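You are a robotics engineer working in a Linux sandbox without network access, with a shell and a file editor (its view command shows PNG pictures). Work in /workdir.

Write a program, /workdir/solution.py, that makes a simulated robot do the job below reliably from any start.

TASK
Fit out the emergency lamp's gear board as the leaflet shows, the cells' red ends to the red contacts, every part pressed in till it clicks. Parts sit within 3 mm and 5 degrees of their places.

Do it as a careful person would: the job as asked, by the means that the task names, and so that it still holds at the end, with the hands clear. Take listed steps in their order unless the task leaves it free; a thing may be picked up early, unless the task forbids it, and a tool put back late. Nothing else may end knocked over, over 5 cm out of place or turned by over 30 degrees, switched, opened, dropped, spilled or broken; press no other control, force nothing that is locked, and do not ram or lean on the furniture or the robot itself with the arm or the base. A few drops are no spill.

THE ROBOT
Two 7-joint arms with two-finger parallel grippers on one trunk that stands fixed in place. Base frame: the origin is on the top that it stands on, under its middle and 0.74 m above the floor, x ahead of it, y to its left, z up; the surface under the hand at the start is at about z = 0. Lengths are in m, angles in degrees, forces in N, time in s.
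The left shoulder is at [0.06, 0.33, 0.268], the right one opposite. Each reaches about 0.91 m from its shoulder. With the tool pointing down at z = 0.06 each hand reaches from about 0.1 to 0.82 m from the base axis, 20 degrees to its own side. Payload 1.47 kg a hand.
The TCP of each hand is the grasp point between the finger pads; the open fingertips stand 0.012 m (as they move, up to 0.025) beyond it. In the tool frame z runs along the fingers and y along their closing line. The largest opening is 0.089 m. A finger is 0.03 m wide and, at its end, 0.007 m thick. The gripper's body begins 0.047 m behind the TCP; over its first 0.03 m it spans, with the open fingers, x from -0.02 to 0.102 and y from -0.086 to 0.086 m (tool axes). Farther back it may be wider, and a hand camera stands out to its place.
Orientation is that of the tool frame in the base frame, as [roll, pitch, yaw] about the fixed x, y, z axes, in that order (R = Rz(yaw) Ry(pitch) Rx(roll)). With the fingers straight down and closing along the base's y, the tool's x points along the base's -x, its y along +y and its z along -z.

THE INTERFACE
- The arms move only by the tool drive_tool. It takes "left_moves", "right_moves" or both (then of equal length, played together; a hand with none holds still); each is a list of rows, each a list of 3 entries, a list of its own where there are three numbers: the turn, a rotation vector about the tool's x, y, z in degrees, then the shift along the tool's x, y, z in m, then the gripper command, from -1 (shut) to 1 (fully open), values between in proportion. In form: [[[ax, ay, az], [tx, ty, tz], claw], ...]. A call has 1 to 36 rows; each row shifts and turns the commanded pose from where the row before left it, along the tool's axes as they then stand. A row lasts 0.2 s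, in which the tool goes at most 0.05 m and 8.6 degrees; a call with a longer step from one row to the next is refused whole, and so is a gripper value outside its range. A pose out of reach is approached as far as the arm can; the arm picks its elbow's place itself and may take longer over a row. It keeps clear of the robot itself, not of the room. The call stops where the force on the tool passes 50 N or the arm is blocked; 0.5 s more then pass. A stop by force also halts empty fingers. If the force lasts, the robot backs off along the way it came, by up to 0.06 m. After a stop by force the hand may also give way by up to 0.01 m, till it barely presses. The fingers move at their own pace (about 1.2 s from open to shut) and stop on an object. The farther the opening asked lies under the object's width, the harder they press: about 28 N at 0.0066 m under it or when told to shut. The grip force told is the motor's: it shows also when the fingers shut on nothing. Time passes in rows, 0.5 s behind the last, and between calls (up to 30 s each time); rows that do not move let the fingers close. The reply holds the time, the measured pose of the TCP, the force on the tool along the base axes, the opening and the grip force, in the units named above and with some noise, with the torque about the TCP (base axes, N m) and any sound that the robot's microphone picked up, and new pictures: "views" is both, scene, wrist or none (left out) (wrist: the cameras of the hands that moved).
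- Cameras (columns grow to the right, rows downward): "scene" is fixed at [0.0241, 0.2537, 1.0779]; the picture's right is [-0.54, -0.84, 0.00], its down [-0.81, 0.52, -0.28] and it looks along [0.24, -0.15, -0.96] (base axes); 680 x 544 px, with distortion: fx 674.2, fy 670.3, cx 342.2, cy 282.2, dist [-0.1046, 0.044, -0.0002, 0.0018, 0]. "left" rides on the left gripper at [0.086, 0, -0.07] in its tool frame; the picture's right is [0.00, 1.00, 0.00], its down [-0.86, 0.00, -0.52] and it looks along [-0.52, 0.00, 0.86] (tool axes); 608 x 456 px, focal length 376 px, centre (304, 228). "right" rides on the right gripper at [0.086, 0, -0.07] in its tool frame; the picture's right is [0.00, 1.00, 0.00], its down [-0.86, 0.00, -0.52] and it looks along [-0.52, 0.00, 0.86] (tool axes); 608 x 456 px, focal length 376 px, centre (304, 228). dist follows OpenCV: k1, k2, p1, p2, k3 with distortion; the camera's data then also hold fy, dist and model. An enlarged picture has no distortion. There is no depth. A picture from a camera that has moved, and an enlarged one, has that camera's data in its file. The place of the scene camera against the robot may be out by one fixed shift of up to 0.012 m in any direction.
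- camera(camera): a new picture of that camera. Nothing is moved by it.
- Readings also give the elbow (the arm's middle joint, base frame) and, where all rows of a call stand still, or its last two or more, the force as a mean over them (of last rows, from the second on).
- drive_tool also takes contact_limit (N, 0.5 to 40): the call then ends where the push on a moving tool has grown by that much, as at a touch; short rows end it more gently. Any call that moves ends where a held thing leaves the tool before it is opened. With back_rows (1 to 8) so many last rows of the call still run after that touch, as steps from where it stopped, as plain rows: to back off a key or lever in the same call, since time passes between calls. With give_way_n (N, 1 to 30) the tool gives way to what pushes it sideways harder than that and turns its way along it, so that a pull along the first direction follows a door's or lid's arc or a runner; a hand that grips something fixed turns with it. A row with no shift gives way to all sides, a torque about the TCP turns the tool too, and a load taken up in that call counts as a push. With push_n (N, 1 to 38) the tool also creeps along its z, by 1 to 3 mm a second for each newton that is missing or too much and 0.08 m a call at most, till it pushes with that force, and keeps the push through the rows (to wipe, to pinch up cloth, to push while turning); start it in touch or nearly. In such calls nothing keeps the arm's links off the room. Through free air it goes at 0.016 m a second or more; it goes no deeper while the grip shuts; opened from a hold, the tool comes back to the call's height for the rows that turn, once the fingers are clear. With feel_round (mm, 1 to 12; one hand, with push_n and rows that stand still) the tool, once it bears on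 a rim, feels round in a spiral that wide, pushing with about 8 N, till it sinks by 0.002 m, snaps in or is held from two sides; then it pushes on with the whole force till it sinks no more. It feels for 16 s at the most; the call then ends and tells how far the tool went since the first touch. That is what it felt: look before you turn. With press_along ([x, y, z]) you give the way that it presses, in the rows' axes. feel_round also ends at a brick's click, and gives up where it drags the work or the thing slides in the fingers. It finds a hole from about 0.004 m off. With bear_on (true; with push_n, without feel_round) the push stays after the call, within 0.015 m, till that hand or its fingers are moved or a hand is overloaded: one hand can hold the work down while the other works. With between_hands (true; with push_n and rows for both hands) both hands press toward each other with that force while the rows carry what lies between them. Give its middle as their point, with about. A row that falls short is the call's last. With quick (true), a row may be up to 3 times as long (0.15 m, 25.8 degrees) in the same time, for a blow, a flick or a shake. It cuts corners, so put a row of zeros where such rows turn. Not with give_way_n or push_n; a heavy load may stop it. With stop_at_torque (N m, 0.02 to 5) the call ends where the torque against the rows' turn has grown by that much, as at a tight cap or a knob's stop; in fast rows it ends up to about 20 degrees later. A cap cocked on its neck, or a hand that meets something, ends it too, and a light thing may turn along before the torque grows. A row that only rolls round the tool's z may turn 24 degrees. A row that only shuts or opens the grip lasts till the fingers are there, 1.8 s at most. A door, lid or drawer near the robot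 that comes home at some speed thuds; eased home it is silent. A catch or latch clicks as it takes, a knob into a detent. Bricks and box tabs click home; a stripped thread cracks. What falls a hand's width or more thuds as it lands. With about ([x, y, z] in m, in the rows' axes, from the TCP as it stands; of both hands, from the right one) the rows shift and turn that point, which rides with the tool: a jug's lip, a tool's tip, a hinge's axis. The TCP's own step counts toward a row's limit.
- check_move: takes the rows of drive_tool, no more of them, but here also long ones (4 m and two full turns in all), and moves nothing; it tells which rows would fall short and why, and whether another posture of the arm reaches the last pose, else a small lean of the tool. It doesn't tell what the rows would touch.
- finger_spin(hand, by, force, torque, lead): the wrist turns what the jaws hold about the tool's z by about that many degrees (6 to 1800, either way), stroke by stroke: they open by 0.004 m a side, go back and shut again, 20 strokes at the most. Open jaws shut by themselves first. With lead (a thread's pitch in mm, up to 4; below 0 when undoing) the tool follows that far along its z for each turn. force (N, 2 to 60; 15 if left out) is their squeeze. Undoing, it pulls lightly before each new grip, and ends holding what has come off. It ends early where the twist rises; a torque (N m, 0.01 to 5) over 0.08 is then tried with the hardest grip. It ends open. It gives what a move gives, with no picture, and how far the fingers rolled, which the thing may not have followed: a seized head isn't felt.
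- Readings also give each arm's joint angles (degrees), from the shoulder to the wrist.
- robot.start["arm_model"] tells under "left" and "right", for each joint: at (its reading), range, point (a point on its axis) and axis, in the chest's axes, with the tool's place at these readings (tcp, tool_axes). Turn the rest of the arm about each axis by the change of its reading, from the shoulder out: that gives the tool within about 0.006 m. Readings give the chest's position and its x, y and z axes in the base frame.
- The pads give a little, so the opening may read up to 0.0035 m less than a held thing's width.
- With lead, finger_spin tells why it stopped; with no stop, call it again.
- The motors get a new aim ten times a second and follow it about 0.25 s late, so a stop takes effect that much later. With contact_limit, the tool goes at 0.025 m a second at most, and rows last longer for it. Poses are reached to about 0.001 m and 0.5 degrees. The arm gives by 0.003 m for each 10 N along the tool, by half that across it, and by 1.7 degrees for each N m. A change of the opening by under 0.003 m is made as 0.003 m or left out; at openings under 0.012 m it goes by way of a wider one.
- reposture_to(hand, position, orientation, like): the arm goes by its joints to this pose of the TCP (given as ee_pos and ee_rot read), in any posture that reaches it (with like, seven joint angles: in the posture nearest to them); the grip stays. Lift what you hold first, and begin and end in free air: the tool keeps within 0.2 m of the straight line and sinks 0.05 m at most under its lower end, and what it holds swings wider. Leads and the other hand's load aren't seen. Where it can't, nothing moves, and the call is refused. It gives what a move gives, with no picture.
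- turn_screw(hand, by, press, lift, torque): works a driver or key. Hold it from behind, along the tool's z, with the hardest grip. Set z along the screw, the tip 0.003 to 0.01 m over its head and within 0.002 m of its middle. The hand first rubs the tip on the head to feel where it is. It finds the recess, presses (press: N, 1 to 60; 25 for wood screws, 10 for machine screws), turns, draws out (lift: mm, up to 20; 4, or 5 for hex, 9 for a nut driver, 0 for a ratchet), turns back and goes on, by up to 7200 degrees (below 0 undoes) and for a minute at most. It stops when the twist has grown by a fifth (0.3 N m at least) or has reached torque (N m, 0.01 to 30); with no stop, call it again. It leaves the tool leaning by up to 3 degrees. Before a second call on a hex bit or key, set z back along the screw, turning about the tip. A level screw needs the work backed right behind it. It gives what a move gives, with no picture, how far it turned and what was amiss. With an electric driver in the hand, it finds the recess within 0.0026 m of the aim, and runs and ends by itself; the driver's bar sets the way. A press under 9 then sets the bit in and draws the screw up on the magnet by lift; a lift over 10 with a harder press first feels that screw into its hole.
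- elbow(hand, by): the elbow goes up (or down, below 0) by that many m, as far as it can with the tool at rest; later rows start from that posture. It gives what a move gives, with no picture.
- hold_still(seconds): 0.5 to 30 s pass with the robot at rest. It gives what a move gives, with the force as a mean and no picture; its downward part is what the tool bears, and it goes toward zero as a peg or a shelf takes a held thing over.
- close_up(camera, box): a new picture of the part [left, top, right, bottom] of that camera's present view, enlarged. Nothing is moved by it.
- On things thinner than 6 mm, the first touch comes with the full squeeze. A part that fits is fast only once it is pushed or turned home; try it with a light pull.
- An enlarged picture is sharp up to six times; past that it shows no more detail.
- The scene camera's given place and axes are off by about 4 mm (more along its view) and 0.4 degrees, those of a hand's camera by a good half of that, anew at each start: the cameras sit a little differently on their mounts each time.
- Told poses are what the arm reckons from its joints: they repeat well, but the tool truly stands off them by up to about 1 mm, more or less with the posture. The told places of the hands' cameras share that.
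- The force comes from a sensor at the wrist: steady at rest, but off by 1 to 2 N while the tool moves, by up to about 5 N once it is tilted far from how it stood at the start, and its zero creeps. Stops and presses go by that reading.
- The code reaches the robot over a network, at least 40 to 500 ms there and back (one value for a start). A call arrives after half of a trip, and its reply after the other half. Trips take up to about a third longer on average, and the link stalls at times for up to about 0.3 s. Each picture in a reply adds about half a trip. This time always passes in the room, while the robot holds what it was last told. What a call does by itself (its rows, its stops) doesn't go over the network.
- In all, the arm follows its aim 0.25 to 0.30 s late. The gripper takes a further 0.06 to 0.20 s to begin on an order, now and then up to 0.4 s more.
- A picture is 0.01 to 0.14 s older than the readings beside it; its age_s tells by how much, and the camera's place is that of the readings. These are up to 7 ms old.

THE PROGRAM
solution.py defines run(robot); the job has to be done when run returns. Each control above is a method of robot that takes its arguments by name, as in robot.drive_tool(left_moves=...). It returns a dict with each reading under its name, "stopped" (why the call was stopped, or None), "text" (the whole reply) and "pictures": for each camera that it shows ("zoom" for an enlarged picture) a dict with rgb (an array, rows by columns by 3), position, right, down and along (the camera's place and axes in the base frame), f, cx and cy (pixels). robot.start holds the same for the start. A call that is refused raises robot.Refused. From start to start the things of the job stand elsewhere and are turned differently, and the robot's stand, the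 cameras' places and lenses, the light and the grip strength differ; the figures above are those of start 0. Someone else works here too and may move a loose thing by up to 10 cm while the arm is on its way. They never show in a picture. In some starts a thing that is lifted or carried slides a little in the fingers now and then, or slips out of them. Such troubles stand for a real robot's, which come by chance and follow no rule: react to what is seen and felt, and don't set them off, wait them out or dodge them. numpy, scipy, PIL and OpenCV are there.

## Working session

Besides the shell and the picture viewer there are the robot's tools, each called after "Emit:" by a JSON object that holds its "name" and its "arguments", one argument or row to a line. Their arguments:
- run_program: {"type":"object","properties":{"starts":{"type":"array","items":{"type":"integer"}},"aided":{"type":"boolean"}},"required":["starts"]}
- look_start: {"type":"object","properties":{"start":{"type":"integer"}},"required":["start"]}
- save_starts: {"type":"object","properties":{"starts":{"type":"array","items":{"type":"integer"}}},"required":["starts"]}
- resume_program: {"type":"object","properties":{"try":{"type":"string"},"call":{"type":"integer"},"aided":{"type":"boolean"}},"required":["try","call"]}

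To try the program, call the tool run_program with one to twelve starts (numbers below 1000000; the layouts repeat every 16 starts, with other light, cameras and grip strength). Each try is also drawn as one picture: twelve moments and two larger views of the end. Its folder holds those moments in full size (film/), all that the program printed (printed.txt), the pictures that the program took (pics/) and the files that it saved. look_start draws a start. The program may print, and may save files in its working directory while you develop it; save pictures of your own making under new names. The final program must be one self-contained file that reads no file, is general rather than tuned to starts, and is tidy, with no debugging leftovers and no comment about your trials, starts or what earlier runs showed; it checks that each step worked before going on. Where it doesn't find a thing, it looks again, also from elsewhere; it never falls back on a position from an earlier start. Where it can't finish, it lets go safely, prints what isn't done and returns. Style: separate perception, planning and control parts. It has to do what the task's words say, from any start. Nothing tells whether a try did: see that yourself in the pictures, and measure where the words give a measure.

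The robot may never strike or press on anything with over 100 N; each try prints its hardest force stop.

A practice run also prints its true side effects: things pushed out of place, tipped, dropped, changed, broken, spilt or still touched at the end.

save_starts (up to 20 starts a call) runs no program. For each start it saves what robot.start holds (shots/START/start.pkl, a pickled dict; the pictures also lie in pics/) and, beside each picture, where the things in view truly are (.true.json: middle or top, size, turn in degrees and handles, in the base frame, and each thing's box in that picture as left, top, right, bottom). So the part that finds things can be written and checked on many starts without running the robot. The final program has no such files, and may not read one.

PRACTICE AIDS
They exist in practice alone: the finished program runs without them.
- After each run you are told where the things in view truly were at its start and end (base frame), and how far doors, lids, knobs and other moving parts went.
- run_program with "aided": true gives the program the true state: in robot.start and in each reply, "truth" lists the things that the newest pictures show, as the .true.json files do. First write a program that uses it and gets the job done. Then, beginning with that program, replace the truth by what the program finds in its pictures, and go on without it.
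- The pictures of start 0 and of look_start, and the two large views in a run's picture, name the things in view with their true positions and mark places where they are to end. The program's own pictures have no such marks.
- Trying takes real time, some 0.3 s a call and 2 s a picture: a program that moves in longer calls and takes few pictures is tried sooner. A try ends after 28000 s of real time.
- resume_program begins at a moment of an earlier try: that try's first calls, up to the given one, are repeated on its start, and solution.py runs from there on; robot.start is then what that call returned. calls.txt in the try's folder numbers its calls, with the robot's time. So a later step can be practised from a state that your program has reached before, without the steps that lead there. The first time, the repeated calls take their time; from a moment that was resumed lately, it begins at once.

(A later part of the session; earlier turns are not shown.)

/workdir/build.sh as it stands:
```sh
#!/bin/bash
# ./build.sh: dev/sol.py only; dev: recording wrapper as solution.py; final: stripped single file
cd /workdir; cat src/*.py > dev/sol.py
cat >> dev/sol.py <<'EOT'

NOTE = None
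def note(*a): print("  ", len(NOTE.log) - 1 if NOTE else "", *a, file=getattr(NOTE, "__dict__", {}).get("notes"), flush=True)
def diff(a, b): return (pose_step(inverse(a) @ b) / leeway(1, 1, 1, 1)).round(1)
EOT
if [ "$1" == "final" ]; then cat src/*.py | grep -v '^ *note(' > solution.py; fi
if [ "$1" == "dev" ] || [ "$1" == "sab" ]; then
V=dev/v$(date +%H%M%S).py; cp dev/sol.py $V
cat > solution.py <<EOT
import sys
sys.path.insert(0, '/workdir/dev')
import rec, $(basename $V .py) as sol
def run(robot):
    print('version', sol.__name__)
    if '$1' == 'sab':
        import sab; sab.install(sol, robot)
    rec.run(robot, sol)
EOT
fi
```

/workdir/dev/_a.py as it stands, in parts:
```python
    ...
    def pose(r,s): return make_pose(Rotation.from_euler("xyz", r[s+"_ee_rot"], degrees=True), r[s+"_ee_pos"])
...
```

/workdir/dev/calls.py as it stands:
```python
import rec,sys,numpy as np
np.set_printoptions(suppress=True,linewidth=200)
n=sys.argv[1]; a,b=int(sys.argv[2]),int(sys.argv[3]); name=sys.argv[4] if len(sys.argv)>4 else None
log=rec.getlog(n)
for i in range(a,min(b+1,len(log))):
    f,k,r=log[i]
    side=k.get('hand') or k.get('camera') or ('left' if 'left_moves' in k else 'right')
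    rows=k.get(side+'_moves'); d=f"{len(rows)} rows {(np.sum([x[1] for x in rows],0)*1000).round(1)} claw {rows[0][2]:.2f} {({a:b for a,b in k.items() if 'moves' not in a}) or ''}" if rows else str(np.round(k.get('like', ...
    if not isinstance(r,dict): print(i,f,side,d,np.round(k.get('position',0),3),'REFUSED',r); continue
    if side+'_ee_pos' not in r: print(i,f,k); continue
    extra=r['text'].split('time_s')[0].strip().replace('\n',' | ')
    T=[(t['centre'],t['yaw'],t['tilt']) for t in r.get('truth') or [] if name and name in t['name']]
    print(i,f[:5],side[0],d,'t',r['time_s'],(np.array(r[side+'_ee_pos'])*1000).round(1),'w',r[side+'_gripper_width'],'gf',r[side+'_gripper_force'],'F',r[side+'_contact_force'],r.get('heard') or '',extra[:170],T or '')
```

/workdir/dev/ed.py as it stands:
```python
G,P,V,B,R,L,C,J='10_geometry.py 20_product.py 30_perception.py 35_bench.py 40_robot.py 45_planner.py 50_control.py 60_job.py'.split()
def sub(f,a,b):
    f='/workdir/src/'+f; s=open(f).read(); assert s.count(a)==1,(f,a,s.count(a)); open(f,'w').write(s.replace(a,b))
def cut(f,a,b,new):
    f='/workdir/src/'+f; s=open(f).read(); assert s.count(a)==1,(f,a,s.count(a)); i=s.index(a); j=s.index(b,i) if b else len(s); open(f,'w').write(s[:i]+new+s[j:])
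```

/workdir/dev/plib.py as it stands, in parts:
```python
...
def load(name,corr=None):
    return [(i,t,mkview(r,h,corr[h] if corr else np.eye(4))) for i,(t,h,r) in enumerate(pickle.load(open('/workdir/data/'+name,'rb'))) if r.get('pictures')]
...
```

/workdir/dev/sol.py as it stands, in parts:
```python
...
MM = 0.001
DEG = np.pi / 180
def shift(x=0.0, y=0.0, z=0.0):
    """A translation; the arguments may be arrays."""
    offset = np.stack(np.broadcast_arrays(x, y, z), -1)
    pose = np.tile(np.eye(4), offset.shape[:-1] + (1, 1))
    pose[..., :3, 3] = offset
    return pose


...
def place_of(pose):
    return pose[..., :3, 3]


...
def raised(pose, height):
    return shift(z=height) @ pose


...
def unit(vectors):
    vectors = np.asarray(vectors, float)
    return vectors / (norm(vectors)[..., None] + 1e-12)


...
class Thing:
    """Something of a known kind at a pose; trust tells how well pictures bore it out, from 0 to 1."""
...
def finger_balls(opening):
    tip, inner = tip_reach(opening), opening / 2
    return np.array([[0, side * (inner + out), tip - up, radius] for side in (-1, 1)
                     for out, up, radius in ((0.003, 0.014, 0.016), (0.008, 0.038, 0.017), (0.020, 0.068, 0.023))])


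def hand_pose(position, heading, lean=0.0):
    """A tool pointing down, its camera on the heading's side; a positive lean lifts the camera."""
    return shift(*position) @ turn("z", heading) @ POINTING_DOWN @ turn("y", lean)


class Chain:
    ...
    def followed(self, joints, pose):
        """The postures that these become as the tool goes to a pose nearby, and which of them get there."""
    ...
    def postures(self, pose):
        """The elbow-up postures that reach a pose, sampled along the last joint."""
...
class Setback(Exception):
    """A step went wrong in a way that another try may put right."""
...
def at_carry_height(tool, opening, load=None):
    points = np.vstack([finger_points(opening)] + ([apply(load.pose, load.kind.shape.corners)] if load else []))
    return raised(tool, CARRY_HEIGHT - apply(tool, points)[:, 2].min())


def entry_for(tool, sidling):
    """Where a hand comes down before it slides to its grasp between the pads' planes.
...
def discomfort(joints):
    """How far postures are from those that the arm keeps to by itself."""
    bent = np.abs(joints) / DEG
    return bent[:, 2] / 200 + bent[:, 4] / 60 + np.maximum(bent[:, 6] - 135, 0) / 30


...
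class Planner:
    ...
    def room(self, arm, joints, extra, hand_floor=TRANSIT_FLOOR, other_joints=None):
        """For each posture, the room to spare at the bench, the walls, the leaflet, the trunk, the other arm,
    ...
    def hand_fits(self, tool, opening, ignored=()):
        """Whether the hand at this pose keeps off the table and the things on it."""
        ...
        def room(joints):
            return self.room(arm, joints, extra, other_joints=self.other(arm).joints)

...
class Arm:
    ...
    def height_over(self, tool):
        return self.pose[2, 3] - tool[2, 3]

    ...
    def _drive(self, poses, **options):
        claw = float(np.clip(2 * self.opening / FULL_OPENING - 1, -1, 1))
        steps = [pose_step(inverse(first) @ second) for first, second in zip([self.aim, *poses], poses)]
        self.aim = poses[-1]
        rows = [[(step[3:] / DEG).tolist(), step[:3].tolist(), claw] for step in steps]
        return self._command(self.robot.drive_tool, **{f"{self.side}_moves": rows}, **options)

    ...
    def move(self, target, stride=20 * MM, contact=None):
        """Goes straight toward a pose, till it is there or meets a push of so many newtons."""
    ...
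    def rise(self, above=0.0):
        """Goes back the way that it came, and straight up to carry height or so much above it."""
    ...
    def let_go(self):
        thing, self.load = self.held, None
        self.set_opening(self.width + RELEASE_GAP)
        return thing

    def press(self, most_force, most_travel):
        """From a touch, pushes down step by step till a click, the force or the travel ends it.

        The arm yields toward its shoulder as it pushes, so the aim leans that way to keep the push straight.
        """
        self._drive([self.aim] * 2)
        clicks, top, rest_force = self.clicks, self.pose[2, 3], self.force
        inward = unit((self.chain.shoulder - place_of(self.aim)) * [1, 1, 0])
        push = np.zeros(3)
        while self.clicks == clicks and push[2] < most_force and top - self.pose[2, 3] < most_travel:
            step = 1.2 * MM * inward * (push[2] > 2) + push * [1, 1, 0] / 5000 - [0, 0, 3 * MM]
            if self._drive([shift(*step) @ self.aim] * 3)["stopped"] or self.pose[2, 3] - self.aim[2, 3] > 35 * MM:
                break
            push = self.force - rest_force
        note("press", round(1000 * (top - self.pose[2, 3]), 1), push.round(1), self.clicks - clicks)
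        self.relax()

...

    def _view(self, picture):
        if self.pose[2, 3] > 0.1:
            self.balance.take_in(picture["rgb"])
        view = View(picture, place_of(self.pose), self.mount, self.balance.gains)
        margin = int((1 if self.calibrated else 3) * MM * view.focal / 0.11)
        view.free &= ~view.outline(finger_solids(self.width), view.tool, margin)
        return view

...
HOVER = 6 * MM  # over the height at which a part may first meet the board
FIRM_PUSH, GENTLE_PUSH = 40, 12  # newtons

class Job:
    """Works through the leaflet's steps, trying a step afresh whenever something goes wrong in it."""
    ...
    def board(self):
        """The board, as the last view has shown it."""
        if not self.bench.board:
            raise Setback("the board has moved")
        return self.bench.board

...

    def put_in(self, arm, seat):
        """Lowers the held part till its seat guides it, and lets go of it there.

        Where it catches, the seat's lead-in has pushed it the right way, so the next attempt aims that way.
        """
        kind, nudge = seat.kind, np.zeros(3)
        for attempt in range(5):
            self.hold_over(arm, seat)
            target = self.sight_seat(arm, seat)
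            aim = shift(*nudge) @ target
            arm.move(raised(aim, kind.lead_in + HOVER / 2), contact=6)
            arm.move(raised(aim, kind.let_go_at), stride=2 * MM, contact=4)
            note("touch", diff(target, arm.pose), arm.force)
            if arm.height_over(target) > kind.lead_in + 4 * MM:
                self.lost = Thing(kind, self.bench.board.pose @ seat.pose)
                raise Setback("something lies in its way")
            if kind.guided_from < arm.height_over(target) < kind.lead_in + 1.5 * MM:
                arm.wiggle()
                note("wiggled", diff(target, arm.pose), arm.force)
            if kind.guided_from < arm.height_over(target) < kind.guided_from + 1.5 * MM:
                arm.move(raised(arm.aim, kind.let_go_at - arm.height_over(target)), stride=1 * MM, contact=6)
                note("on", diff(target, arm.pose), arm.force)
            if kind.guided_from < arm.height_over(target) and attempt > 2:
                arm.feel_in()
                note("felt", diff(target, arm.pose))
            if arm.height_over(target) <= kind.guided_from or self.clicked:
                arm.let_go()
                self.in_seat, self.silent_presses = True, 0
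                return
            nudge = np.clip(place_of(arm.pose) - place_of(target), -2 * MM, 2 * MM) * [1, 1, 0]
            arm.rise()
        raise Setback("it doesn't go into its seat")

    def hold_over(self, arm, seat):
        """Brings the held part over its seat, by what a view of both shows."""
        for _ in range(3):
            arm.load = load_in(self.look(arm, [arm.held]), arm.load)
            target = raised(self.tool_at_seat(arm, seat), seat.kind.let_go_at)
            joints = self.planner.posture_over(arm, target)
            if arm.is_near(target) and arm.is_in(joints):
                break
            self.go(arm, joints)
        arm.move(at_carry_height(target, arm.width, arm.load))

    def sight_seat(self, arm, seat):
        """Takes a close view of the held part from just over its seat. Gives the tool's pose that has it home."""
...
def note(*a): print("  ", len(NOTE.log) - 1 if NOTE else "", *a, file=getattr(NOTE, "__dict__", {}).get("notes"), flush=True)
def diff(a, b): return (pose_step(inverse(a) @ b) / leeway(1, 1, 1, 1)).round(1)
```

```bash
cd /workdir/dev && cat > _e.py <<'EOF'
from ed import *
cut(C,"    def press(self, most_force","    def _view(self, picture)",'''    def downward(self, depth):
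        """The change of aim for a straight push; the arm yields toward its shoulder, so the aim leans that way too."""
        return depth * (0.4 * unit((self.chain.shoulder - place_of(self.aim)) * [1, 1, 0]) - [0, 0, 1])

    def press(self, most_force, most_travel):
        """From a touch, pushes down step by step till a click, the force or the travel ends it."""
        self._drive([self.aim] * 2)
        clicks, top, rest_force = self.clicks, self.pose[2, 3], self.force
        push = np.zeros(3)
        while self.clicks == clicks and push[2] < most_force and top - self.pose[2, 3] < most_travel:
            step = self.downward(3 * MM) * [push[2] > 2, push[2] > 2, 1] + push * [1, 1, 0] / 5000
            if self._drive([shift(*step) @ self.aim] * 3)["stopped"] or self.pose[2, 3] - self.aim[2, 3] > 35 * MM:
                break
            push = self.force - rest_force
        note("press", round(1000 * (top - self.pose[2, 3]), 1), push.round(1), self.clicks - clicks)
        self.relax()

    def wiggle(self, radius):
        """From a touch, circles once under a light push, so that the held part slips off an edge."""
        pushing, angles = shift(*self.downward(2.5 * MM)) @ self.aim, np.arange(11) * np.pi / 4
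        self._drive([*shift(radius * np.cos(angles), radius * np.sin(angles)) @ pushing, pushing])
        self.relax()

    def relax(self):
        """Takes the push off by aiming where the tool is."""
        self.move(shift(*(place_of(self.pose) - place_of(self.aim))) @ self.aim)

''')
cut(J,"    def put_in(self, arm, seat)","    def hold_over(self",'''    def put_in(self, arm, seat):
        """Lowers the held part till its seat guides it, and lets go of it there."""
        for offset in AIM_OFFSETS:
            self.hold_over(arm, seat)
            target = self.sight_seat(arm, seat)
            if self.lower_in(arm, seat, shift(*offset * target[:3, 0] * [1, 1, 0]) @ target):
                arm.let_go()
                self.in_seat, self.silent_presses = True, 0
                return
            arm.rise()
        raise Setback("it doesn't go into its seat")

    def lower_in(self, arm, seat, target):
        """Goes down toward the target, with ever wider wiggles where the part catches. Tells whether it is in."""
        kind = seat.kind
        arm.move(raised(target, kind.lead_in + HOVER / 2), contact=6)
        arm.move(raised(target, kind.let_go_at), stride=2 * MM, contact=4)
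        note("touch", diff(target, arm.pose), arm.force)
        if arm.height_over(target) > kind.lead_in + 4 * MM:
            self.lost = Thing(kind, self.bench.board.pose @ seat.pose)
            raise Setback("something lies in its way")
        for radius in WIGGLE_RADII:
            caught_at = arm.height_over(target)
            if self.clicked or not kind.guided_from < caught_at < kind.lead_in + 1.5 * MM:
                break
            arm.wiggle(radius)
            note("wiggled", diff(target, arm.pose), arm.force)
            if kind.guided_from < arm.height_over(target) < caught_at - 1 * MM:
                arm.move(raised(arm.aim, kind.let_go_at - arm.height_over(target)), stride=1 * MM, contact=4)
                note("on", diff(target, arm.pose), arm.force)
        return self.clicked or arm.height_over(target) <= kind.guided_from

''')
sub(J,"FIRM_PUSH, GENTLE_PUSH","AIM_OFFSETS = np.array([0, 0, 1.5, -1.5]) * MM  # along the pads, where a held part's place is least sure\nWIGGLE_RADII = np.array([1.8, 2.6, 3.4]) * MM\nFIRM_PUSH, GENTLE_PUSH")
EOF
python _e.py; cat g7.py g8.py guard.py plib.py t8.py
```

```text
from plib import *
from truths import truth
class R:
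    def __init__(s,n): s.start=pickle.load(open(f'/workdir/shots/{n}/start.pkl','rb'))
for n in (4,12):
    job=Job(R(n)); P=job.planner; b=job.bench; b.walls[:]=0.7,0.6
    T=true_things(truth(n)); b.board=[t for t in T if t.kind.is_board][0]; b.loose=[t for t in T if not t.kind.is_board]
    cap=b.parts(BUTTON_CAP)[0]; res=[]
    for g in grasps_of(cap):
        if not P.hand_fits(g.pose,0.03,[cap]): continue
        for a in job.arms:
            q=a.chain.postures(g.pose)
            if not len(q): continue
            up,ok=a.chain.followed(q,at_carry_height(g.pose,0.03))
            lo=P.room(a,q,finger_balls(0.03),hand_floor=-1); hi=P.room(a,up,finger_balls(0.03))
            r=np.minimum(lo,hi)[:,3:6].min(1)-1*~ok-1*(lo[:,0]<0); k=r.argmax()
            res.append((r[k],a.side,g.lean/DEG,g.cost,heading_of(g.pose)/DEG,(place_of(g.pose)*1000).round(),(q[k]/DEG).round(),(lo[k,3:6]*1000).round(),(hi[k,3:6]*1000).round()))
    print(n)
    for r in sorted(res,key=lambda r:-r[0])[:12]: print('  ',round(r[0]*1000),r[1],round(r[2]),round(r[3],1),round(r[4]),*r[5:])
from plib import *
import glob,re,collections
tab=collections.defaultdict(dict)
for f in sorted(glob.glob('/workdir/runs/02[45]_start12/probe.pkl')):
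    for side,j,oj,a,b,t in pickle.load(open(f,'rb')):
        m=re.search(r'row (\d): ([^;]*); short by ([\d.]+)',t)
        if not m: continue
        foot=np.array([0.06,0.33]); az=np.degrees(np.arctan2(*(a[:2,3]-foot)[::-1]))
        lean=np.degrees(np.arcsin(a[2,0])); hd=np.degrees(np.arctan2(a[1,0],a[0,0]))
        key=(f[14:17],side,round(az),round(lean),round((hd-az+180)%360-180))
        tab[key][round(a[2,3]*1000)]=(m.group(1),m.group(2)[-4:],round(float(m.group(3))*1000))
for k,v in tab.items(): print(k,' '.join(f"{z}:{x[2] if x[0]=='2' else 'X'}{x[1][-1]}" for z,x in v.items()))
import rec,glob,pickle,sys,numpy as np,re
from sol import *
import sol
np.set_printoptions(suppress=True,linewidth=220)
ok=[];bad=[]
for d in sorted(glob.glob('/workdir/runs/*')):
    f=glob.glob(d+'/**/rec.pkl',recursive=True)
    if not f: continue
    try: log=pickle.load(open(f[0],'rb'))
    except Exception as e: continue
    if 'arm_model' not in log[0][2]: continue
    start=log[0][2]; last=start
    for i,(fn,k,r) in enumerate(log):
        side=k.get('hand') or ('left' if 'left_moves' in k else 'right' if 'right_moves' in k else None)
        if not side: continue
        o='left' if side=='right' else 'right'
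        if isinstance(r,str):
            if fn=='reposture_to' and 'like' in k: bad.append((d[14:],i,side,np.array(k['like'],float),np.array(last[o+'_joint angles']),'refused '+r[:40],np.array(last[side+'_joint angles'])))
            continue
        if side+'_joint angles' not in r: continue
        last=r
        m=re.search(r'out of reach.*',r['text'])
        (bad if m else ok).append((d[14:],i,side,np.array(r[side+'_joint angles']),np.array(r[o+'_joint angles']),m.group(0)[50:] if m else fn,r[side+'_gripper_width']))
pickle.dump((ok,bad,start),open('/workdir/data/guard.pkl','wb'))
print(len(ok))
seen=set()
for b in bad:
    key=(b[0],tuple(b[3].round(0)))
    if key in seen: continue
    seen.add(key); ch=Chain(b[2],start); print(b[0],b[1],b[2],b[3].round(0),(ch.tool(b[3]*DEG)[:3,3]*1000).round(),b[5][:110],b[6].round() if 'refused' in b[5] else '')
import pickle,time,sys,json
sys.path.insert(0,'/workdir/dev')
from sol import *
BOARD=board_after(0)
np.set_printoptions(precision=4,suppress=True,linewidth=200)
def tool_of(r,h): return make_pose(Rotation.from_euler('xyz',r[h+'_ee_rot'],degrees=True),r[h+'_ee_pos'])
def mkview(r,h,corr=np.eye(4),key=None):
    p=r['pictures'][key] if key else list(r['pictures'].values())[0]
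    v=View(p,r[h+'_ee_pos'],CAMERA_MOUNT@corr,np.ones(3,np.float32)); v.rgb=p['rgb']; v.hand=h; v.truth=r.get('truth')
    v.free&=~v.outline(finger_solids(r[h+'_gripper_width']),v.tool,int(max(2,1.5*MM*v.focal/0.11)) if corr[0,3]==0 else 2)
    return v
def load(name,corr=None):
    return [(i,t,mkview(r,h,corr[h] if corr else np.eye(4))) for i,(t,h,r) in enumerate(pickle.load(open('/workdir/data/'+name,'rb'))) if r.get('pictures')]
def overlay(v,things,sc=1.5,others=(),label=True):
    im=v.rgb[:,:,::-1].copy(); im[~v.free]=im[~v.free]//2+np.uint8([40,0,40])
    im=cv2.resize(im,None,fx=sc,fy=sc,interpolation=cv2.INTER_CUBIC)
    for t in things:
        idx=visible_edges(v,t.kind.shape,t.pose,others)
        if len(idx):
            m,d,_=edge_misfit(v,t.kind.shape,t.pose,idx,1*MM)
            for u,ok in zip((v.project(apply(t.pose,t.kind.shape.edges[idx,0]))+0.5)*sc-0.5,abs(m)<3*d):
                cv2.circle(im,(int(u[0]*16),int(u[1]*16)),12,(0,255,255) if ok else (255,0,255),-1,cv2.LINE_AA,4)
        u=v.project(t.place)*sc
        if label: cv2.putText(im,f'{t.kind.name[:8]} {t.trust:.2f}',(int(u[0])+10,int(u[1])-10),0,0.45,(255,255,255),1)
    return im
def sheet(ims,cols,name='a'):
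    ims=list(ims)
    while len(ims)%cols: ims.append(ims[0]*0)
    cv2.imwrite(f'/workdir/pics/{name}.png',np.vstack([np.hstack(ims[i:i+cols]) for i in range(0,len(ims),cols)]))
def desc(t): return f"{t.kind.name[:14]:14s} {(t.place*1000).round(1)} yaw {heading_of(t.pose)/DEG:.1f} tilt {tilt_of(t.pose)/DEG:.1f} trust {t.trust:.2f}"
NAMES={'battery cell':CELL,'cell clamp bar':CLAMP_BAR,'charger module':CHARGER,'plug-in relay':RELAY,'mains fuse':MAINS_FUSE,'battery fuse':BATTERY_FUSE,'test button cap':BUTTON_CAP,'medium terminal block':MEDIUM_BLOCK,'wide terminal block':WIDE_BLOCK,'narrow terminal block':NARROW_BLOCK,'gear board':BOARD}
def true_things(T):
    out=[]
    for t in T:
        k=NAMES.get(t['name'])
        if k is None: continue
        c=list(t['centre'])
        if k is BOARD: c[2]=0
        out.append(Thing(k,shift(*c)@turn('z',t['yaw']*DEG+(np.pi/2 if k is CLAMP_BAR and t['size'][0]<t['size'][1] else 0)),1))
    return out
def start_views():
    from truths import truth
    for s in range(36):
        r=pickle.load(open(f'/workdir/shots/{s}/start.pkl','rb'))
        for h in SIDES:
            v=mkview(r,h,key=h); v.truth=truth(s); yield f'{s}{h[0]}',v
from plib import *
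from truths import truth
class R:
    def __init__(s,n): s.start=pickle.load(open(f'/workdir/shots/{n}/start.pkl','rb'))
for n in map(int,sys.argv[1:]):
    t0=time.time(); job=Job(R(n)); P=job.planner; b=job.bench
    for arm in job.arms: b.take_in(arm.first_view(),P.robot_balls(arm))
    print('start',n,round(time.time()-t0,1),b.walls,b.leaflet_seen,b.board and desc(b.board),[(t.kind.name[:6],round(t.trust,2)) for t in b.loose])
    if n==0: print({a.side:(P.parked[a]/DEG).round() for a in job.arms},[P.room(a,P.parked[a][None],finger_balls(0.088)) for a in job.arms])
    T=true_things(truth(n)); b.board=[t for t in T if t.kind.is_board][0]; b.loose=[t for t in T if not t.kind.is_board]
    L=[t for t in truth(n) if t['name']=='leaflet'][0]; b.leaflet=LEAFLET.moved(shift(*L['centre'][:2])@turn('z',0.)@shift(-0.0965)); b.walls[1]=max(0.52,max(t.place[1] for t in T)+0.1)
    for a in job.arms:
        t0=time.time(); r=P.route(a,P.parked[a]); a.joints=r[-1]; a.at_work=False; print('  park',a.side,len(r),round(time.time()-t0,2))
    b.bare[:]=(MAP[...,0]>0.08)&(MAP[...,0]<0.44); again=False
    while b.steps_done<13:
        seat=SEATS[b.steps_done]
        t0=time.time()
        if not b.parts(seat.kind): b.note_step_done(); continue
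        tr=TransferSearch(P,seat).best(b.parts(seat.kind),not again)
        if not tr: print('   NONE',seat.kind.name,[t.place for t in b.parts(seat.kind)],round(time.time()-t0,1)); b.loose.remove(b.parts(seat.kind)[0]); b.note_step_done(); continue
        t1=time.time(); a=tr.arm; P.other(a).joints=P.parked[P.other(a)]; P.other(a).pose=P.other(a).chain.tool(P.other(a).joints)
        DBG=(a,tr)
        a.width=tr.opening; r1=P.route(a,tr.over_part); a.joints=tr.over_part; a.pose=a.chain.tool(a.joints); a.load=Thing(seat.kind,inverse(tr.grasp.hold)); a.width=tr.grasp.width
        r2=P.route(a,tr.over_goal); a.joints=tr.over_goal; a.pose=a.chain.tool(a.joints); a.load=None
        print(f"   {seat.kind.name[:10]:10s} {a.side:5s} seat {tr.to_seat} lean {tr.grasp.lean/DEG:4.0f} gcost {tr.grasp.cost:.1f} cost {tr.cost:.1f} op {(tr.opening-tr.grasp.width)/MM:.0f} t {t1-t0:.1f} {time.time()-t1:.1f} routes {len(r1)} {len(r2)}",(tr.over_part/DEG).round().astype(int),(tr.over_goal/DEG).round().astype(int),'SIDLE %s %s'%((place_of(tr.grasp.pose)*1000).round(),norm(place_of(tr.grasp.pose)[:2]-[.06,.33]).round(3)) if norm(place_of(tr.entry)-place_of(tr.grasp.pose))>0.01 else '')
        b.loose.remove(tr.grasp.thing); again=not tr.to_seat
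        if again: b.loose.append(Thing(seat.kind,tr.goal,1)); print('      staged',tr.goal[:3,3]); continue
        a.aim=tr.goal@tr.grasp.hold; pa,tool,_=P.press_posture(a,apply(b.board.pose@seat.pose,[0,0,seat.kind.shape.size[2]/2]))
        if pa is not a or tilt_of(tool)<179*DEG or abs(wrap(heading_of(tool)-heading_of(a.aim)))>0.1: print('      press',pa.side,180-tilt_of(tool)/DEG,wrap(heading_of(tool)-heading_of(a.aim))/DEG)
        b.note_step_done()
```

```bash
cd /workdir && ./build.sh && cd dev && python g8.py | cut -c1-170; python g7.py | cut -c1-170; grep -n "" ../runs/027_start28/notes.txt | sed -n '/battery fuse is home/,+16p' | cut -c1-260; grep -n "" ../runs/027_start20/notes.txt | sed -n '/battery fuse is home/,+16p' | cut -c1-260
```

```text
('024', 'right', -43, 0, 43) 30:128m 100:130m
('024', 'right', -43, 0, 88) 30:154y 100:144m
('024', 'right', -43, 0, 133) 30:144m 100:152m
('024', 'right', -43, 0, 178) 30:184y 100:180m
('024', 'right', -43, 0, -137) 30:143m 100:136y
('024', 'right', -43, 0, -92) 30:154y 100:140y
('024', 'right', -43, 0, -47) 30:147m 100:130m
('024', 'right', -43, 0, -2) 30:128m 100:130m
('024', 'right', -43, -30, 43) 30:106y 100:116y
('024', 'right', -43, -30, 88) 30:146y 100:128d
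('024', 'right', -43, -30, 133) 30:171y 100:149d
('024', 'right', -43, -30, -92) 30:154y 100:166m
('024', 'right', -43, -30, -47) 30:112y 100:116y
('024', 'right', -43, -30, -2) 30:100y 100:111y
('024', 'right', -43, 30, 88) 30:154y 100:180m
('024', 'right', -43, 30, 133) 30:115y 100:116m
('024', 'right', -43, 30, 178) 30:124y 100:119m
('024', 'right', -43, 30, -137) 30:118y 100:130m
('024', 'right', -43, 30, -92) 30:146y 100:128d
('024', 'right', -43, 30, -47) 30:182m 100:147d
('024', 'left', -37, 0, 37) 30:180) 100:143)
('024', 'left', -37, 0, -143) 30:187) 100:158y
('024', 'left', -37, -30, 82) 30:140y 100:121y
('024', 'left', -37, -30, -98) 30:157) 100:145y
('024', 'left', -37, -30, -53) 30:119y 100:118y
('024', 'left', -37, -30, -8) 30:105y 100:115y
('024', 'left', -37, 30, 82) 30:157) 100:145y
('024', 'left', -37, 30, 127) 30:123y 100:124y
('024', 'left', -37, 30, 172) 30:136y 100:121y
('024', 'left', -37, 30, -143) 30:123y 100:121y
('024', 'left', -37, 30, -98) 30:140y 100:121y
('024', 'left', -61, 0, 61) 30:80y 100:45y
('024', 'left', -61, 0, 106) 30:63y 100:47y
('024', 'left', -61, 0, 151) 30:74y 100:38y
('024', 'left', -61, 0, -164) 30:99y 100:70y
('024', 'left', -61, 0, -119) 30:80y 100:46y
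('024', 'left', -61, 0, -74) 30:126y 100:106y
('024', 'left', -61, 0, -29) 30:74y 100:25y
('024', 'left', -61, 0, 16) 30:99y 100:70y
('024', 'left', -61, -30, 61) 30:75y 100:49y
('024', 'left', -61, -30, 106) 30:63y 100:45y
('024', 'left', -61, -30, -119) 30:113y 100:80y
('024', 'left', -61, -30, -74) 30:179y 100:134y
('024', 'left', -61, -30, -29) 30:105y 100:78y
('024', 'left', -61, -30, 16) 30:91y 100:67y
('024', 'left', -61, 30, 61) 30:109y 100:92y
('024', 'left', -61, 30, 106) 30:137y 100:112y
('024', 'left', -61, 30, 151) 30:102y 100:75y
('024', 'left', -61, 30, -164) 30:91y 100:66y
('024', 'left', -61, 30, -119) 30:75y 100:49y
('024', 'left', -61, 30, -74) 30:63y 100:45y
('025', 'right', -12, -30, -30) 25:104y 50:116y 75:116y 100:116y
('025', 'right', -12, -30, 0) 25:95y 50:108y 75:108y 100:108y
('025', 'right', -12, -15, -30) 25:108y 50:111y 75:113y 100:113m
('025', 'right', -12, -15, 0) 25:104y 50:104y 75:103y 100:103m
('025', 'right', -12, -15, 30) 25:108y 50:113y 75:114y 100:114y
('025', 'right', -12, 15, 150) 25:144y 50:144y 75:139y 100:138m
('025', 'right', -12, 15, -150) 25:138y 50:138y 75:135y 100:132m
('025', 'right', -12, 30, 150) 25:122y 50:122y 75:117m 100:116m
('025', 'right', -12, 30, 180) 25:123y 50:123y 75:119m 100:119m
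('025', 'right', -12, 45, 150) 25:104y 50:118y 75:118y 100:115y
('025', 'right', -12, 45, 180) 25:96y 50:110y 75:110y 100:107y
('025', 'right', -12, 60, 150) 25:108y 50:120y 75:120y 100:113y
('025', 'right', -12, 60, 180) 25:100y 50:111y 75:111y 100:105y
('025', 'right', -52, -30, -30) 25:95y 50:109y 75:109y 100:109m
('025', 'right', -52, -30, 0) 25:91y 50:105y 75:105y 100:105y
('025', 'right', -52, -30, 30) 25:101y 50:111y 75:111y 100:111y
('025', 'right', -52, -15, -30) 25:113m 50:117m 75:123m 100:130m
('025', 'right', -52, -15, 0) 25:98m 50:102m 75:109m 100:129m
('025', 'right', -52, -15, 30) 25:102y 50:108y 75:108y 100:124m
('025', 'right', -52, 15, 150) 25:141y 50:141y 75:136y 100:135m
('025', 'right', -52, 45, 150) 25:96y 50:111y 75:111y 100:120m
('025', 'right', -52, 45, 180) 25:91y 50:107y 75:107y 100:127m
('025', 'right', -52, 45, -150) 25:101y 50:114y 75:114y 100:123m
('025', 'right', -52, 60, 180) 25:95y 50:108y 75:108y 100:100m
('025', 'right', -52, 60, -150) 25:104y 50:114y 75:114y 100:108y
('025', 'left', -12, -30, -30) 25:104y 50:117y 75:117y 100:117y
('025', 'left', -12, -30, 0) 25:95y 50:109y 75:109y 100:109y
('025', 'left', -12, -30, 30) 25:106y 50:117y 75:117y 100:117y
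('025', 'left', -12, -15, -30) 25:113) 50:112y 75:113y 100:113y
('025', 'left', -12, -15, 0) 25:113y 50:105y 75:104y 100:107y
('025', 'left', -12, -15, 30) 25:117y 50:113y 75:128y 100:114y
('025', 'left', -12, 15, 150) 25:149y 50:149y 75:141y 100:139y
('025', 'left', -12, 30, 150) 25:122y 50:122y 75:121y 100:117y
('025', 'left', -12, 30, -150) 25:120y 50:120y 75:118y 100:117y
('025', 'left', -12, 45, 150) 25:104y 50:120y 75:120y 100:115y
('025', 'left', -12, 45, 180) 25:96y 50:111y 75:111y 100:107y
('025', 'left', -12, 45, -150) 25:112) 50:120y 75:120y 100:116y
('025', 'left', -12, 60, 150) 25:108y 50:120y 75:120y 100:114y
('025', 'left', -12, 60, 180) 25:100y 50:112y 75:112y 100:105y
('025', 'left', -52, -30, -30) 25:95y 50:109y 75:109y 100:109y
('025', 'left', -52, -30, 0) 25:91y 50:105y 75:105y 100:105y
('025', 'left', -52, -30, 30) 25:101y 50:111y 75:111y 100:111y
('025', 'left', -52, -15, -30) 25:118) 50:103) 75:104y 100:113y
('025', 'left', -52, -15, 0) 25:113y 50:98y 75:100y 100:104y
('025', 'left', -52, -15, 30) 25:117y 50:108y 75:108y 100:109y
('025', 'left', -52, 15, 150) 25:143) 50:141) 75:141y 100:141y
('025', 'left', -52, 30, 150) 25:118y 50:118y 75:122y 100:116y
('025', 'left', -52, 30, -150) 25:111y 50:116y 75:118y 100:117y
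('025', 'left', -52, 45, 150) 25:95y 50:111y 75:111y 100:108y
('025', 'left', -52, 45, -150) 25:101y 50:114y 75:114y 100:110y
('025', 'left', -52, 60, 150) 25:98y 50:112y 75:112y 100:114y
('025', 'left', -52, 60, 180) 25:95y 50:108y 75:108y 100:100y
4
   -2 left 60 7.0 156 [160. 307.  29.] [ 105. -105. -104.  143.  -56.  130. -112.] [230. 446.  -2.] [234. 424.  11.]
   -3 left 60 7.0 -174 [161. 315.  29.] [ 74.  45. -65. 150.  36.  87. 148.] [178. 301.  -3.] [184. 325.  10.]
   -4 left 60 6.2 156 [157. 308.  29.] [107.  68. -71. 149.  43.  97. 128.] [ 31. 179.  -4.] [ 24. 198.   8.]
   -5 left 60 6.2 -174 [158. 314.  29.] [  85.  -91. -107.  146.  -52.  112. -114.] [244. 459.  -5.] [243. 457.   7.]
   -6 left -30 5.0 -24 [151. 311.  32.] [  0. -26.  24. 178.   9.  57. -12.] [190. 385.  -6.] [183. 387.   6.]
   -7 left 60 6.9 156 [154. 309.  29.] [104.  59. -69. 150.  39.  90. 134.] [ 64. 202.  -7.] [ 58. 232.   5.]
   -7 left -30 5.0 6 [152. 314.  32.] [ 60. -76. -87. 172. -60.  93.  56.] [216. 429.  -7.] [214. 427.   5.]
   -8 right 60 7.0 156 [160. 307.  29.] [ 18.  95.  77.  83. -31.  52. -84.] [192.  -8.  61.] [192.   5.  62.]
   -8 left 60 6.9 -174 [155. 314.  29.] [ 80.  53. -69. 150.  41.  92. 142.] [161. 258.  -8.] [149. 270.   4.]
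   -8 right -15 4.3 -24 [155. 309.  31.] [ 98.  50. -28.  83.  45.  56.  76.] [78. -8. 60.] [92.  6. 60.]
   -9 left 45 6.6 -174 [157. 314.  32.] [  79.  -53.  -96.  161.  -43.   81. -134.] [237. 452.  -7.] [224. 438.  -9.]
   -9 left 45 6.6 156 [156. 308.  32.] [120.  55. -84. 161.  44.  83. 134.] [ 42. 237.  -7.] [ 45. 265.  -9.]
12
   -1 left -30 5.0 -57 [121. 254.  32.] [117. -97. -91. 169. -68. 116.  56.] [150. 302.  -1.] [158. 306.  12.]
   -1 left 60 7.0 153 [131. 252.  29.] [ 119.  -97. -106.  145.  -53.  115. -110.] [167. 380.  -1.] [171. 366.  12.]
   -4 left -30 4.6 -57 [119. 257.  32.] [-64.  98.  89. 169. -68. 116.  56.] [151. 304.  -4.] [159. 308.   5.]
   -4 left 60 6.2 153 [129. 254.  29.] [ 120.  -93. -107.  146.  -52.  112. -112.] [167. 379.  -4.] [171. 367.   9.]
   -4 left 45 6.6 153 [128. 254.  32.] [ 115.  -54.  -97.  161.  -42.   80. -132.] [166. 368.  -3.] [174. 365.  -4.]
   -4 left 45 6.6 123 [124. 250.  32.] [ 136.  -52.  -96.  160.  -45.   84. -140.] [132. 269.  -3.] [156. 266.  -4.]
   -5 left -30 5.0 -27 [123. 256.  32.] [ 96. -70. -86. 172. -57.  87.  56.] [167. 368.  -5.] [177. 368.   7.]
   -6 left 45 6.6 93 [119. 248.  32.] [ -3. -56.  97. 163.  43.  79. 128.] [ 73. 209.  -6.] [100. 206.  -5.]
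   -6 left 60 6.9 153 [126. 255.  29.] [ 119.  -93. -107.  147.  -52.  111. -112.] [167. 379.  -6.] [171. 368.   6.]
   -6 left -30 4.7 -57 [118. 259.  32.] [112. -64. -81. 173. -56.  87.  42.] [153. 306.  -6.] [160. 310.   6.]
   -7 right -30 5.0 -57 [121. 254.  32.] [ 58.  33.  25. 118.  38.  12.  98.] [123.  -7.  61.] [143.   3.  62.]
   -7 right 60 7.0 153 [131. 252.  29.] [  38.   50.   33.  102.   51.   48. -132.] [167.  -7.  59.] [171.  -2.  59.]
108:9. The battery fuse is home.
109:Setback with the button cap: no grasp reaches it.
110:   342 at
111:   345 search left []
112:   347 search left []
113:   353 search right []
114:   356 search right [('butt', 1.0)]
115:   356 plan left [119. 258.   7.] [127.  61. -85. 148.  36. 107. 137.] 11.3
116:   364 pick left [118.3 259.1  10. ] 60 0 0.96 lean 60 cost 8.8 False
117:   366 short 
118:Setback with the button cap: the left arm fell short.
119:   366 at
120:   366 plan left [118. 259.  10.] [ 39. -34.  19. 169.   7.  74. -11.] 7.2
121:   371 plan left [119. 258.   8.] [127.  48. -84. 150.  31. 100. 145.] 14.5
122:Setback with the button cap: the left arm refused a move.
123:   375 at
124:   375 plan left [119. 258.   8.] [ 29. -33.  11. 169.   9.  74.   0.] 8.5
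111:9. The battery fuse is home.
112:   350 plan left [145. 313.   7.] [ 14. -33.  -0. 169.  -1.  74.  -0.] 9.4
113:   353 plan left [147. 314.   7.] [105.  56. -85. 150.  31. 100. 135.] 11.8
114:Setback with the button cap: the left arm refused a move.
115:   357 at
116:   357 plan left [147. 314.   7.] [106.  71. -85. 149.  36. 108. 125.] 11.4
117:Setback with the button cap: the left arm refused a move.
118:   359 at
119:   359 plan left [147. 314.   7.] [103.  35. -84. 152.  20.  91. 151.] 11.3
120:Setback with the button cap: the left arm refused a move.
121:   360 at
122:   360 plan left [147. 314.   7.] [107.  86. -85. 147.  40. 116. 115.] 11.4
123:Setback with the button cap: the left arm refused a move.
124:   362 at
125:   362 plan left [147. 314.   7.] [ 12. -34.   2. 169.  -0.  74.  -2.] 9.3
126:   367 plan left [147. 313.   7.] [102.  23. -85. 152.  14.  88. 161.] 12.1
127:Setback with the button cap: the left arm refused a move.
```

```bash
cd /workdir && ls shots/12/pics shots/4/pics; ls runs/027_start28/film runs/027_start20/film
```

```text
shots/12/pics:
000_left.json
000_left.png
000_left.true.json
000_right.json
000_right.png
000_right.true.json
000_scene.json
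000_scene.png
000_scene.true.json

shots/4/pics:
000_left.json
000_left.png
000_left.true.json
000_right.json
000_right.png
000_right.true.json
000_scene.json
000_scene.png
000_scene.true.json
runs/027_start20/film:
00_0s.png
01_38s.png
02_72s.png
03_105s.png
04_149s.png
05_208s.png
06_258s.png
07_356s.png
08_492s.png
09_618s.png
10_740s.png
11_841s.png

runs/027_start28/film:
00_0s.png
01_37s.png
02_59s.png
03_98s.png
04_139s.png
05_194s.png
06_243s.png
07_335s.png
08_460s.png
09_603s.png
10_674s.png
11_785s.png
```

```bash
cd /workdir && python -c "
import cv2,numpy as np
a=cv2.imread('shots/12/pics/000_scene.png'); b=cv2.imread('shots/4/pics/000_scene.png')
cv2.imwrite('pics/a.png',np.hstack([a,b]))"; cd dev; python calls.py 27.28 361 372 cap | cut -c1-300;  python calls.py 27.20 350 358 cap | cut -c1-330
```

```text
361 repos l [ 93.  37. -64. 135.  27. 110. 100.] t 521.0 [161.6 207.9 118.8] w 0.0883 gf 0.1 F [-1.1, 1.5, -1.6]   [([0.118, 0.259, 0.007], 3.0, 0)]
362 repos l [127.  61. -85. 148.  36. 107. 137.] t 522.5 [132.3 249.8  93.5] w 0.0883 gf 0.1 F [-0.8, 0.9, -1.5]   [([0.118, 0.259, 0.007], 3.0, 0)]
363 drive l 1 rows [ 0. -0. -0.] claw -0.32  t 524.1 [132.4 249.7  93.6] w 0.03 gf 0.1 F [-0.9, 1.0, -1.0]   [([0.118, 0.259, 0.007], 3.0, 0)]
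364 drive l 1 rows [ 0. -0. -0.] claw -0.32 {'views': 'wrist'} t 524.9 [132.3 249.8  93.6] w 0.03 gf 0.0 F [-1.0, 1.1, -1.0]   [([0.118, 0.259, 0.007], 3.0, 0)]
365 drive l 1 rows [0.7 0.7 1.3] claw -0.32  t 530.0 [131.4 250.6  93.9] w 0.03 gf 0.1 F [-1.1, 1.2, -1.1]   [([0.118, 0.259, 0.007], 3.0, 0)]
366 drive l 4 rows [-31.9  -0.2  18.4] claw -0.32 {'contact_limit': 5} t 530.8 [131.5 250.5  93.9] w 0.03 gf 0.1 F [-0.9, 1.1, -1.2]   [([0.118, 0.259, 0.007], 3.0, 0)]
367 repos l [110.  48. -77. 142.  47. 117. 114.] t 542.9 [118.1 155.9 105.9] w 0.03 gf 0.1 F [-1.3, 1.3, -1.2]   [([0.118, 0.259, 0.007], 3.0, 0)]
368 repos l [ 89.  19. -42. 149.  35. 104.  76.] t 544.4 [ 33.9 175.7 131.6] w 0.03 gf 0.0 F [-0.9, 0.9, -1.5]   [([0.118, 0.259, 0.007], 3.0, 0)]
369 repos l [ 68. -10.  -8. 156.  24.  92.  38.] t 546.0 [ 22.8 187.5 143.5] w 0.03 gf 0.1 F [-1.3, 1.1, -1.4]   [([0.118, 0.259, 0.007], 3.0, 0)]
370 repos l [ 39. -34.  19. 169.   7.  74. -11.] t 547.7 [133.  231.9  97.3] w 0.03 gf 0.0 F [-0.9, 1.2, -0.8]   [([0.118, 0.259, 0.007], 3.0, 0)]
371 drive l 1 rows [-0.  0.  0.] claw -0.32 {'views': 'wrist'} t 548.5 [133.1 232.   97.3] w 0.03 gf 0.0 F [-0.8, 0.9, -1.0]   [([0.118, 0.259, 0.007], 3.0, 0)]
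372 repos l [ 61.  -7.  -9. 151.  14.  93.  45.] t 554.8 [ 83.2 196.  141. ] w 0.03 gf 0.0 F [-0.8, 1.2, -1.2]   [([0.118, 0.259, 0.007], 3.0, 0)]
350 drive l 1 rows [-0.  0.  0.] claw -1.00 {'views': 'wrist'} t 495.2 [341.9  10.9 102.1] w 0.0 gf 23.0 F [-0.7, -0.1, -0.3]   [([0.146, 0.313, 0.007], 6.0, 0)]
351 repos l [ 14. -33.  -0. 169.  -1.  74.  -0.] t 511.4 [174.6 304.7  96.8] w 0.0 gf 22.5 F [-0.4, -0.3, -0.7]   [([0.146, 0.313, 0.007], 6.0, 0)]
352 drive l 1 rows [0. 0. 0.] claw -0.32  t 512.8 [175.  304.6  97. ] w 0.03 gf 0.0 F [-0.4, -0.2, -0.7]   [([0.146, 0.313, 0.007], 6.0, 0)]
353 drive l 1 rows [0. 0. 0.] claw -0.32 {'views': 'wrist'} t 513.6 [175.  304.6  97. ] w 0.03 gf 0.1 F [-0.5, -0.4, -0.5]   [([0.146, 0.313, 0.007], 6.0, 0)]
354 repos l [ 29. -23. -29. 151.   2.  95.  -8.] t 518.9 [194.5 301.  172.4] w 0.03 gf 0.0 F [-0.1, -0.1, -0.4]   [([0.146, 0.313, 0.007], 6.0, 0)]
355 repos l [ 44. -13. -59. 133.   4. 115. -16.] t 520.2 [221.4 349.  246.4] w 0.03 gf 0.0 F [-0.5, -0.2, -0.7]   [([0.146, 0.313, 0.007], 6.0, 0)]
356 repos l [ 75.  22. -72. 141.  17. 108.  60.] t 522.6 [179.  282.8 153.3] w 0.03 gf 0.0 F [-0.3, -0.2, -0.6]   [([0.146, 0.313, 0.007], 6.0, 0)]
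357 reposture_to left [105.  56. -85. 150.  31. 100. 135.] [0.161 0.31  0.094] REFUSED it found no way there; nothing moved
358 repos l [100.  56. -82. 139.  13. 102.  84.] t 527.8 [216.6 340.6 148.3] w 0.03 gf 0.1 F [-0.5, -0.5, -0.6]   [([0.146, 0.313, 0.007], 6.0, 0)]
```

View /workdir/pics/a.png

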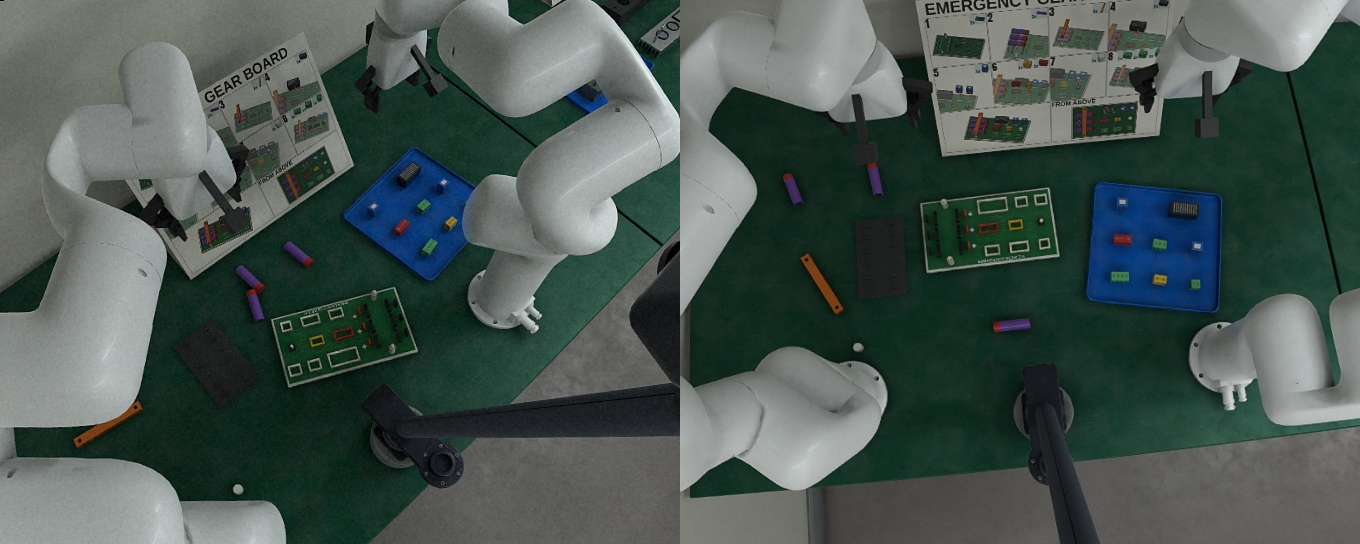

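```bash
cd /workdir/dev && head -5 ../runs/025_start12/calls.txt | cut -c1-250; sed -n 8,12p ../runs/025_start12/calls.txt | cut -c1-250; cat > g9.py <<'EOF'
from plib import *
class R:
    def __init__(s,n): s.start=pickle.load(open(f'/workdir/shots/{n}/start.pkl','rb'))
job=Job(R(4)); P=job.planner; b=job.bench; b.walls[:]=0.7,0.6
print((job.arms[0].chain.limits/DEG).round().tolist())
foot=np.array([0.06,0.33,0])
for az in (-11,-51):
  for lean,r,z in ((60,104,28),(70,106,26),(75,108,24),(80,110,22)):
    for rel in (180,165,-165,150,-150):
        tool=hand_pose(foot+[r*MM*np.cos(az*DEG),r*MM*np.sin(az*DEG),z*MM],(az+rel)*DEG,lean*DEG); s=f'{az} {lean} {rel} fits {P.hand_fits(tool,0.03)}'
        for a in job.arms:
            q=a.chain.postures(tool)
            if not len(q): s+=f' | {a.side} none'; continue
            up,ok=a.chain.followed(q,at_carry_height(entry_for(tool,True),0.03))
            lo=P.room(a,q,finger_balls(0.03),hand_floor=-1); 
            good=ok&(lo[:,:4].min(1)>0)
            s+=f' | {a.side} {len(q)} {ok.sum()} {good.sum()}'
            if good.any():
                k=np.flatnonzero(good)[discomfort(q[good]).argmin()]; s+=f' {(q[k]/DEG).round().astype(int)} {(lo[k,:6]*1000).round().astype(int)}'
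        print(s)
EOF
python g9.py
```

```text
1 3.7 s reposture_to
2 5.8 s reposture_to
3 8.1 s reposture_to
4 10.5 s reposture_to
5 11.9 s reposture_to
8 14.8 s check_move
9 15.1 s check_move
10 15.3 s check_move
11 16.8 s reposture_to
12 17.0 s check_move
[[-175.0, 175.0], [-116.0, 118.0], [-175.0, 175.0], [-3.0, 181.0], [-175.0, 175.0], [-95.0, 178.0], [-175.0, 175.0]]
-11 60 180 fits True | left 82 74 31 [ 94  62 -70 148  42  95 134] [ 18 186  74  98 199   2] | right 23 23 22 [  36   81   55   62    2   69 -108] [ 18 210  72 177  -4  60]
-11 60 165 fits True | left 82 74 23 [103  58 -69 149  38  89 134] [ 18 175  90  68 204  -2] | right 30 30 26 [  24   78   61   85   -1   45 -100] [ 18 222  90 191  -8  60]
-11 60 -165 fits True | left 82 74 36 [ 86  67 -71 147  47 102 134] [ 18 197  71 122 206  -2] | right none
-11 60 150 fits True | left 81 73 19 [113  54 -68 151  33  83 134] [ 18 162 118  46 206  -5] | right 39 39 26 [ 18  77  62 101   0  22 -94] [ 14 224 113 191 -11  60]
-11 60 -150 fits True | left 81 73 34 [ 78  72 -73 147  51 108 134] [ 18 140  81 141 221  -5] | right none
-11 70 180 fits True | left 66 62 0 | right 19 19 0
-11 70 165 fits True | left 65 60 0 | right 26 26 0
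-11 70 -165 fits True | left 65 60 0 | right none
-11 70 150 fits True | left 63 58 0 | right 34 34 0
-11 70 -150 fits True | left 63 58 0 | right none
-11 75 180 fits False | left 58 54 0 | right 16 16 0
-11 75 165 fits False | left 59 55 0 | right 24 24 0
-11 75 -165 fits False | left 59 55 0 | right none
-11 75 150 fits False | left 59 56 0 | right 31 31 0
-11 75 -150 fits False | left 59 56 0 | right none
-11 80 180 fits False | left 58 56 0 | right 12 12 0
-11 80 165 fits False | left 58 55 0 | right 21 21 0
-11 80 -165 fits False | left 58 55 0 | right none
-11 80 150 fits False | left 58 55 0 | right 27 27 0
-11 80 -150 fits False | left 58 55 0 | right none
-51 60 180 fits True | left 67 53 34 [ -32   62   70  148  -42   95 -134] [ 18  55 118 132 282   2] | right 55 55 32 [  9  74  64 125  -1  -2 -90] [ 10 248 123 106  -4  61]
-51 60 165 fits True | left 51 37 23 [ -24   67   71  147  -47  102 -134] [ 18  96 134 107 231  -2] | right 73 71 35 [ 13  75  63 132   0 -25 -82] [  1 269 137  52  -8  61]
-51 60 -165 fits True | left 82 74 24 [ -41   58   69  149  -38   89 -134] [ 18  17 109 156 339  -2] | right 43 43 30 [ 11  73  63 115   1  20 -98] [ 18 235 118 156  -8  60]
-51 60 150 fits True | left 43 33 32 [ -16   72   73  147  -51  108 -134] [ 18 137 130  67 195  -5] | right none
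-51 60 -150 fits True | left 81 73 19 [ -47   47   66  152  -28   79 -140] [ 18   7 114 166 390  -5] | right 35 35 30 [  17   73   61  101    1   42 -104] [ 18 230 112 166 -11  60]
-51 70 180 fits True | left 59 55 0 | right 53 53 0
-51 70 165 fits True | left 48 41 0 | right 63 63 0
-51 70 -165 fits True | left 65 60 0 | right 38 38 0
-51 70 150 fits True | left 37 29 0 | right none
-51 70 -150 fits True | left 63 58 0 | right 30 30 0
-51 75 180 fits False | left 57 53 0 | right 49 49 0
-51 75 165 fits False | left 48 43 0 | right 56 56 0
-51 75 -165 fits False | left 59 55 0 | right 34 34 0
-51 75 150 fits False | left 40 35 0 | right none
-51 75 -150 fits False | left 59 56 0 | right 28 28 0
-51 80 180 fits False | left 58 56 0 | right 41 40 0
-51 80 165 fits False | left 50 47 0 | right 44 44 0
-51 80 -165 fits False | left 58 55 0 | right 30 30 0
-51 80 150 fits False | left 42 37 0 | right none
-51 80 -150 fits False | left 58 55 0 | right 26 26 0
```

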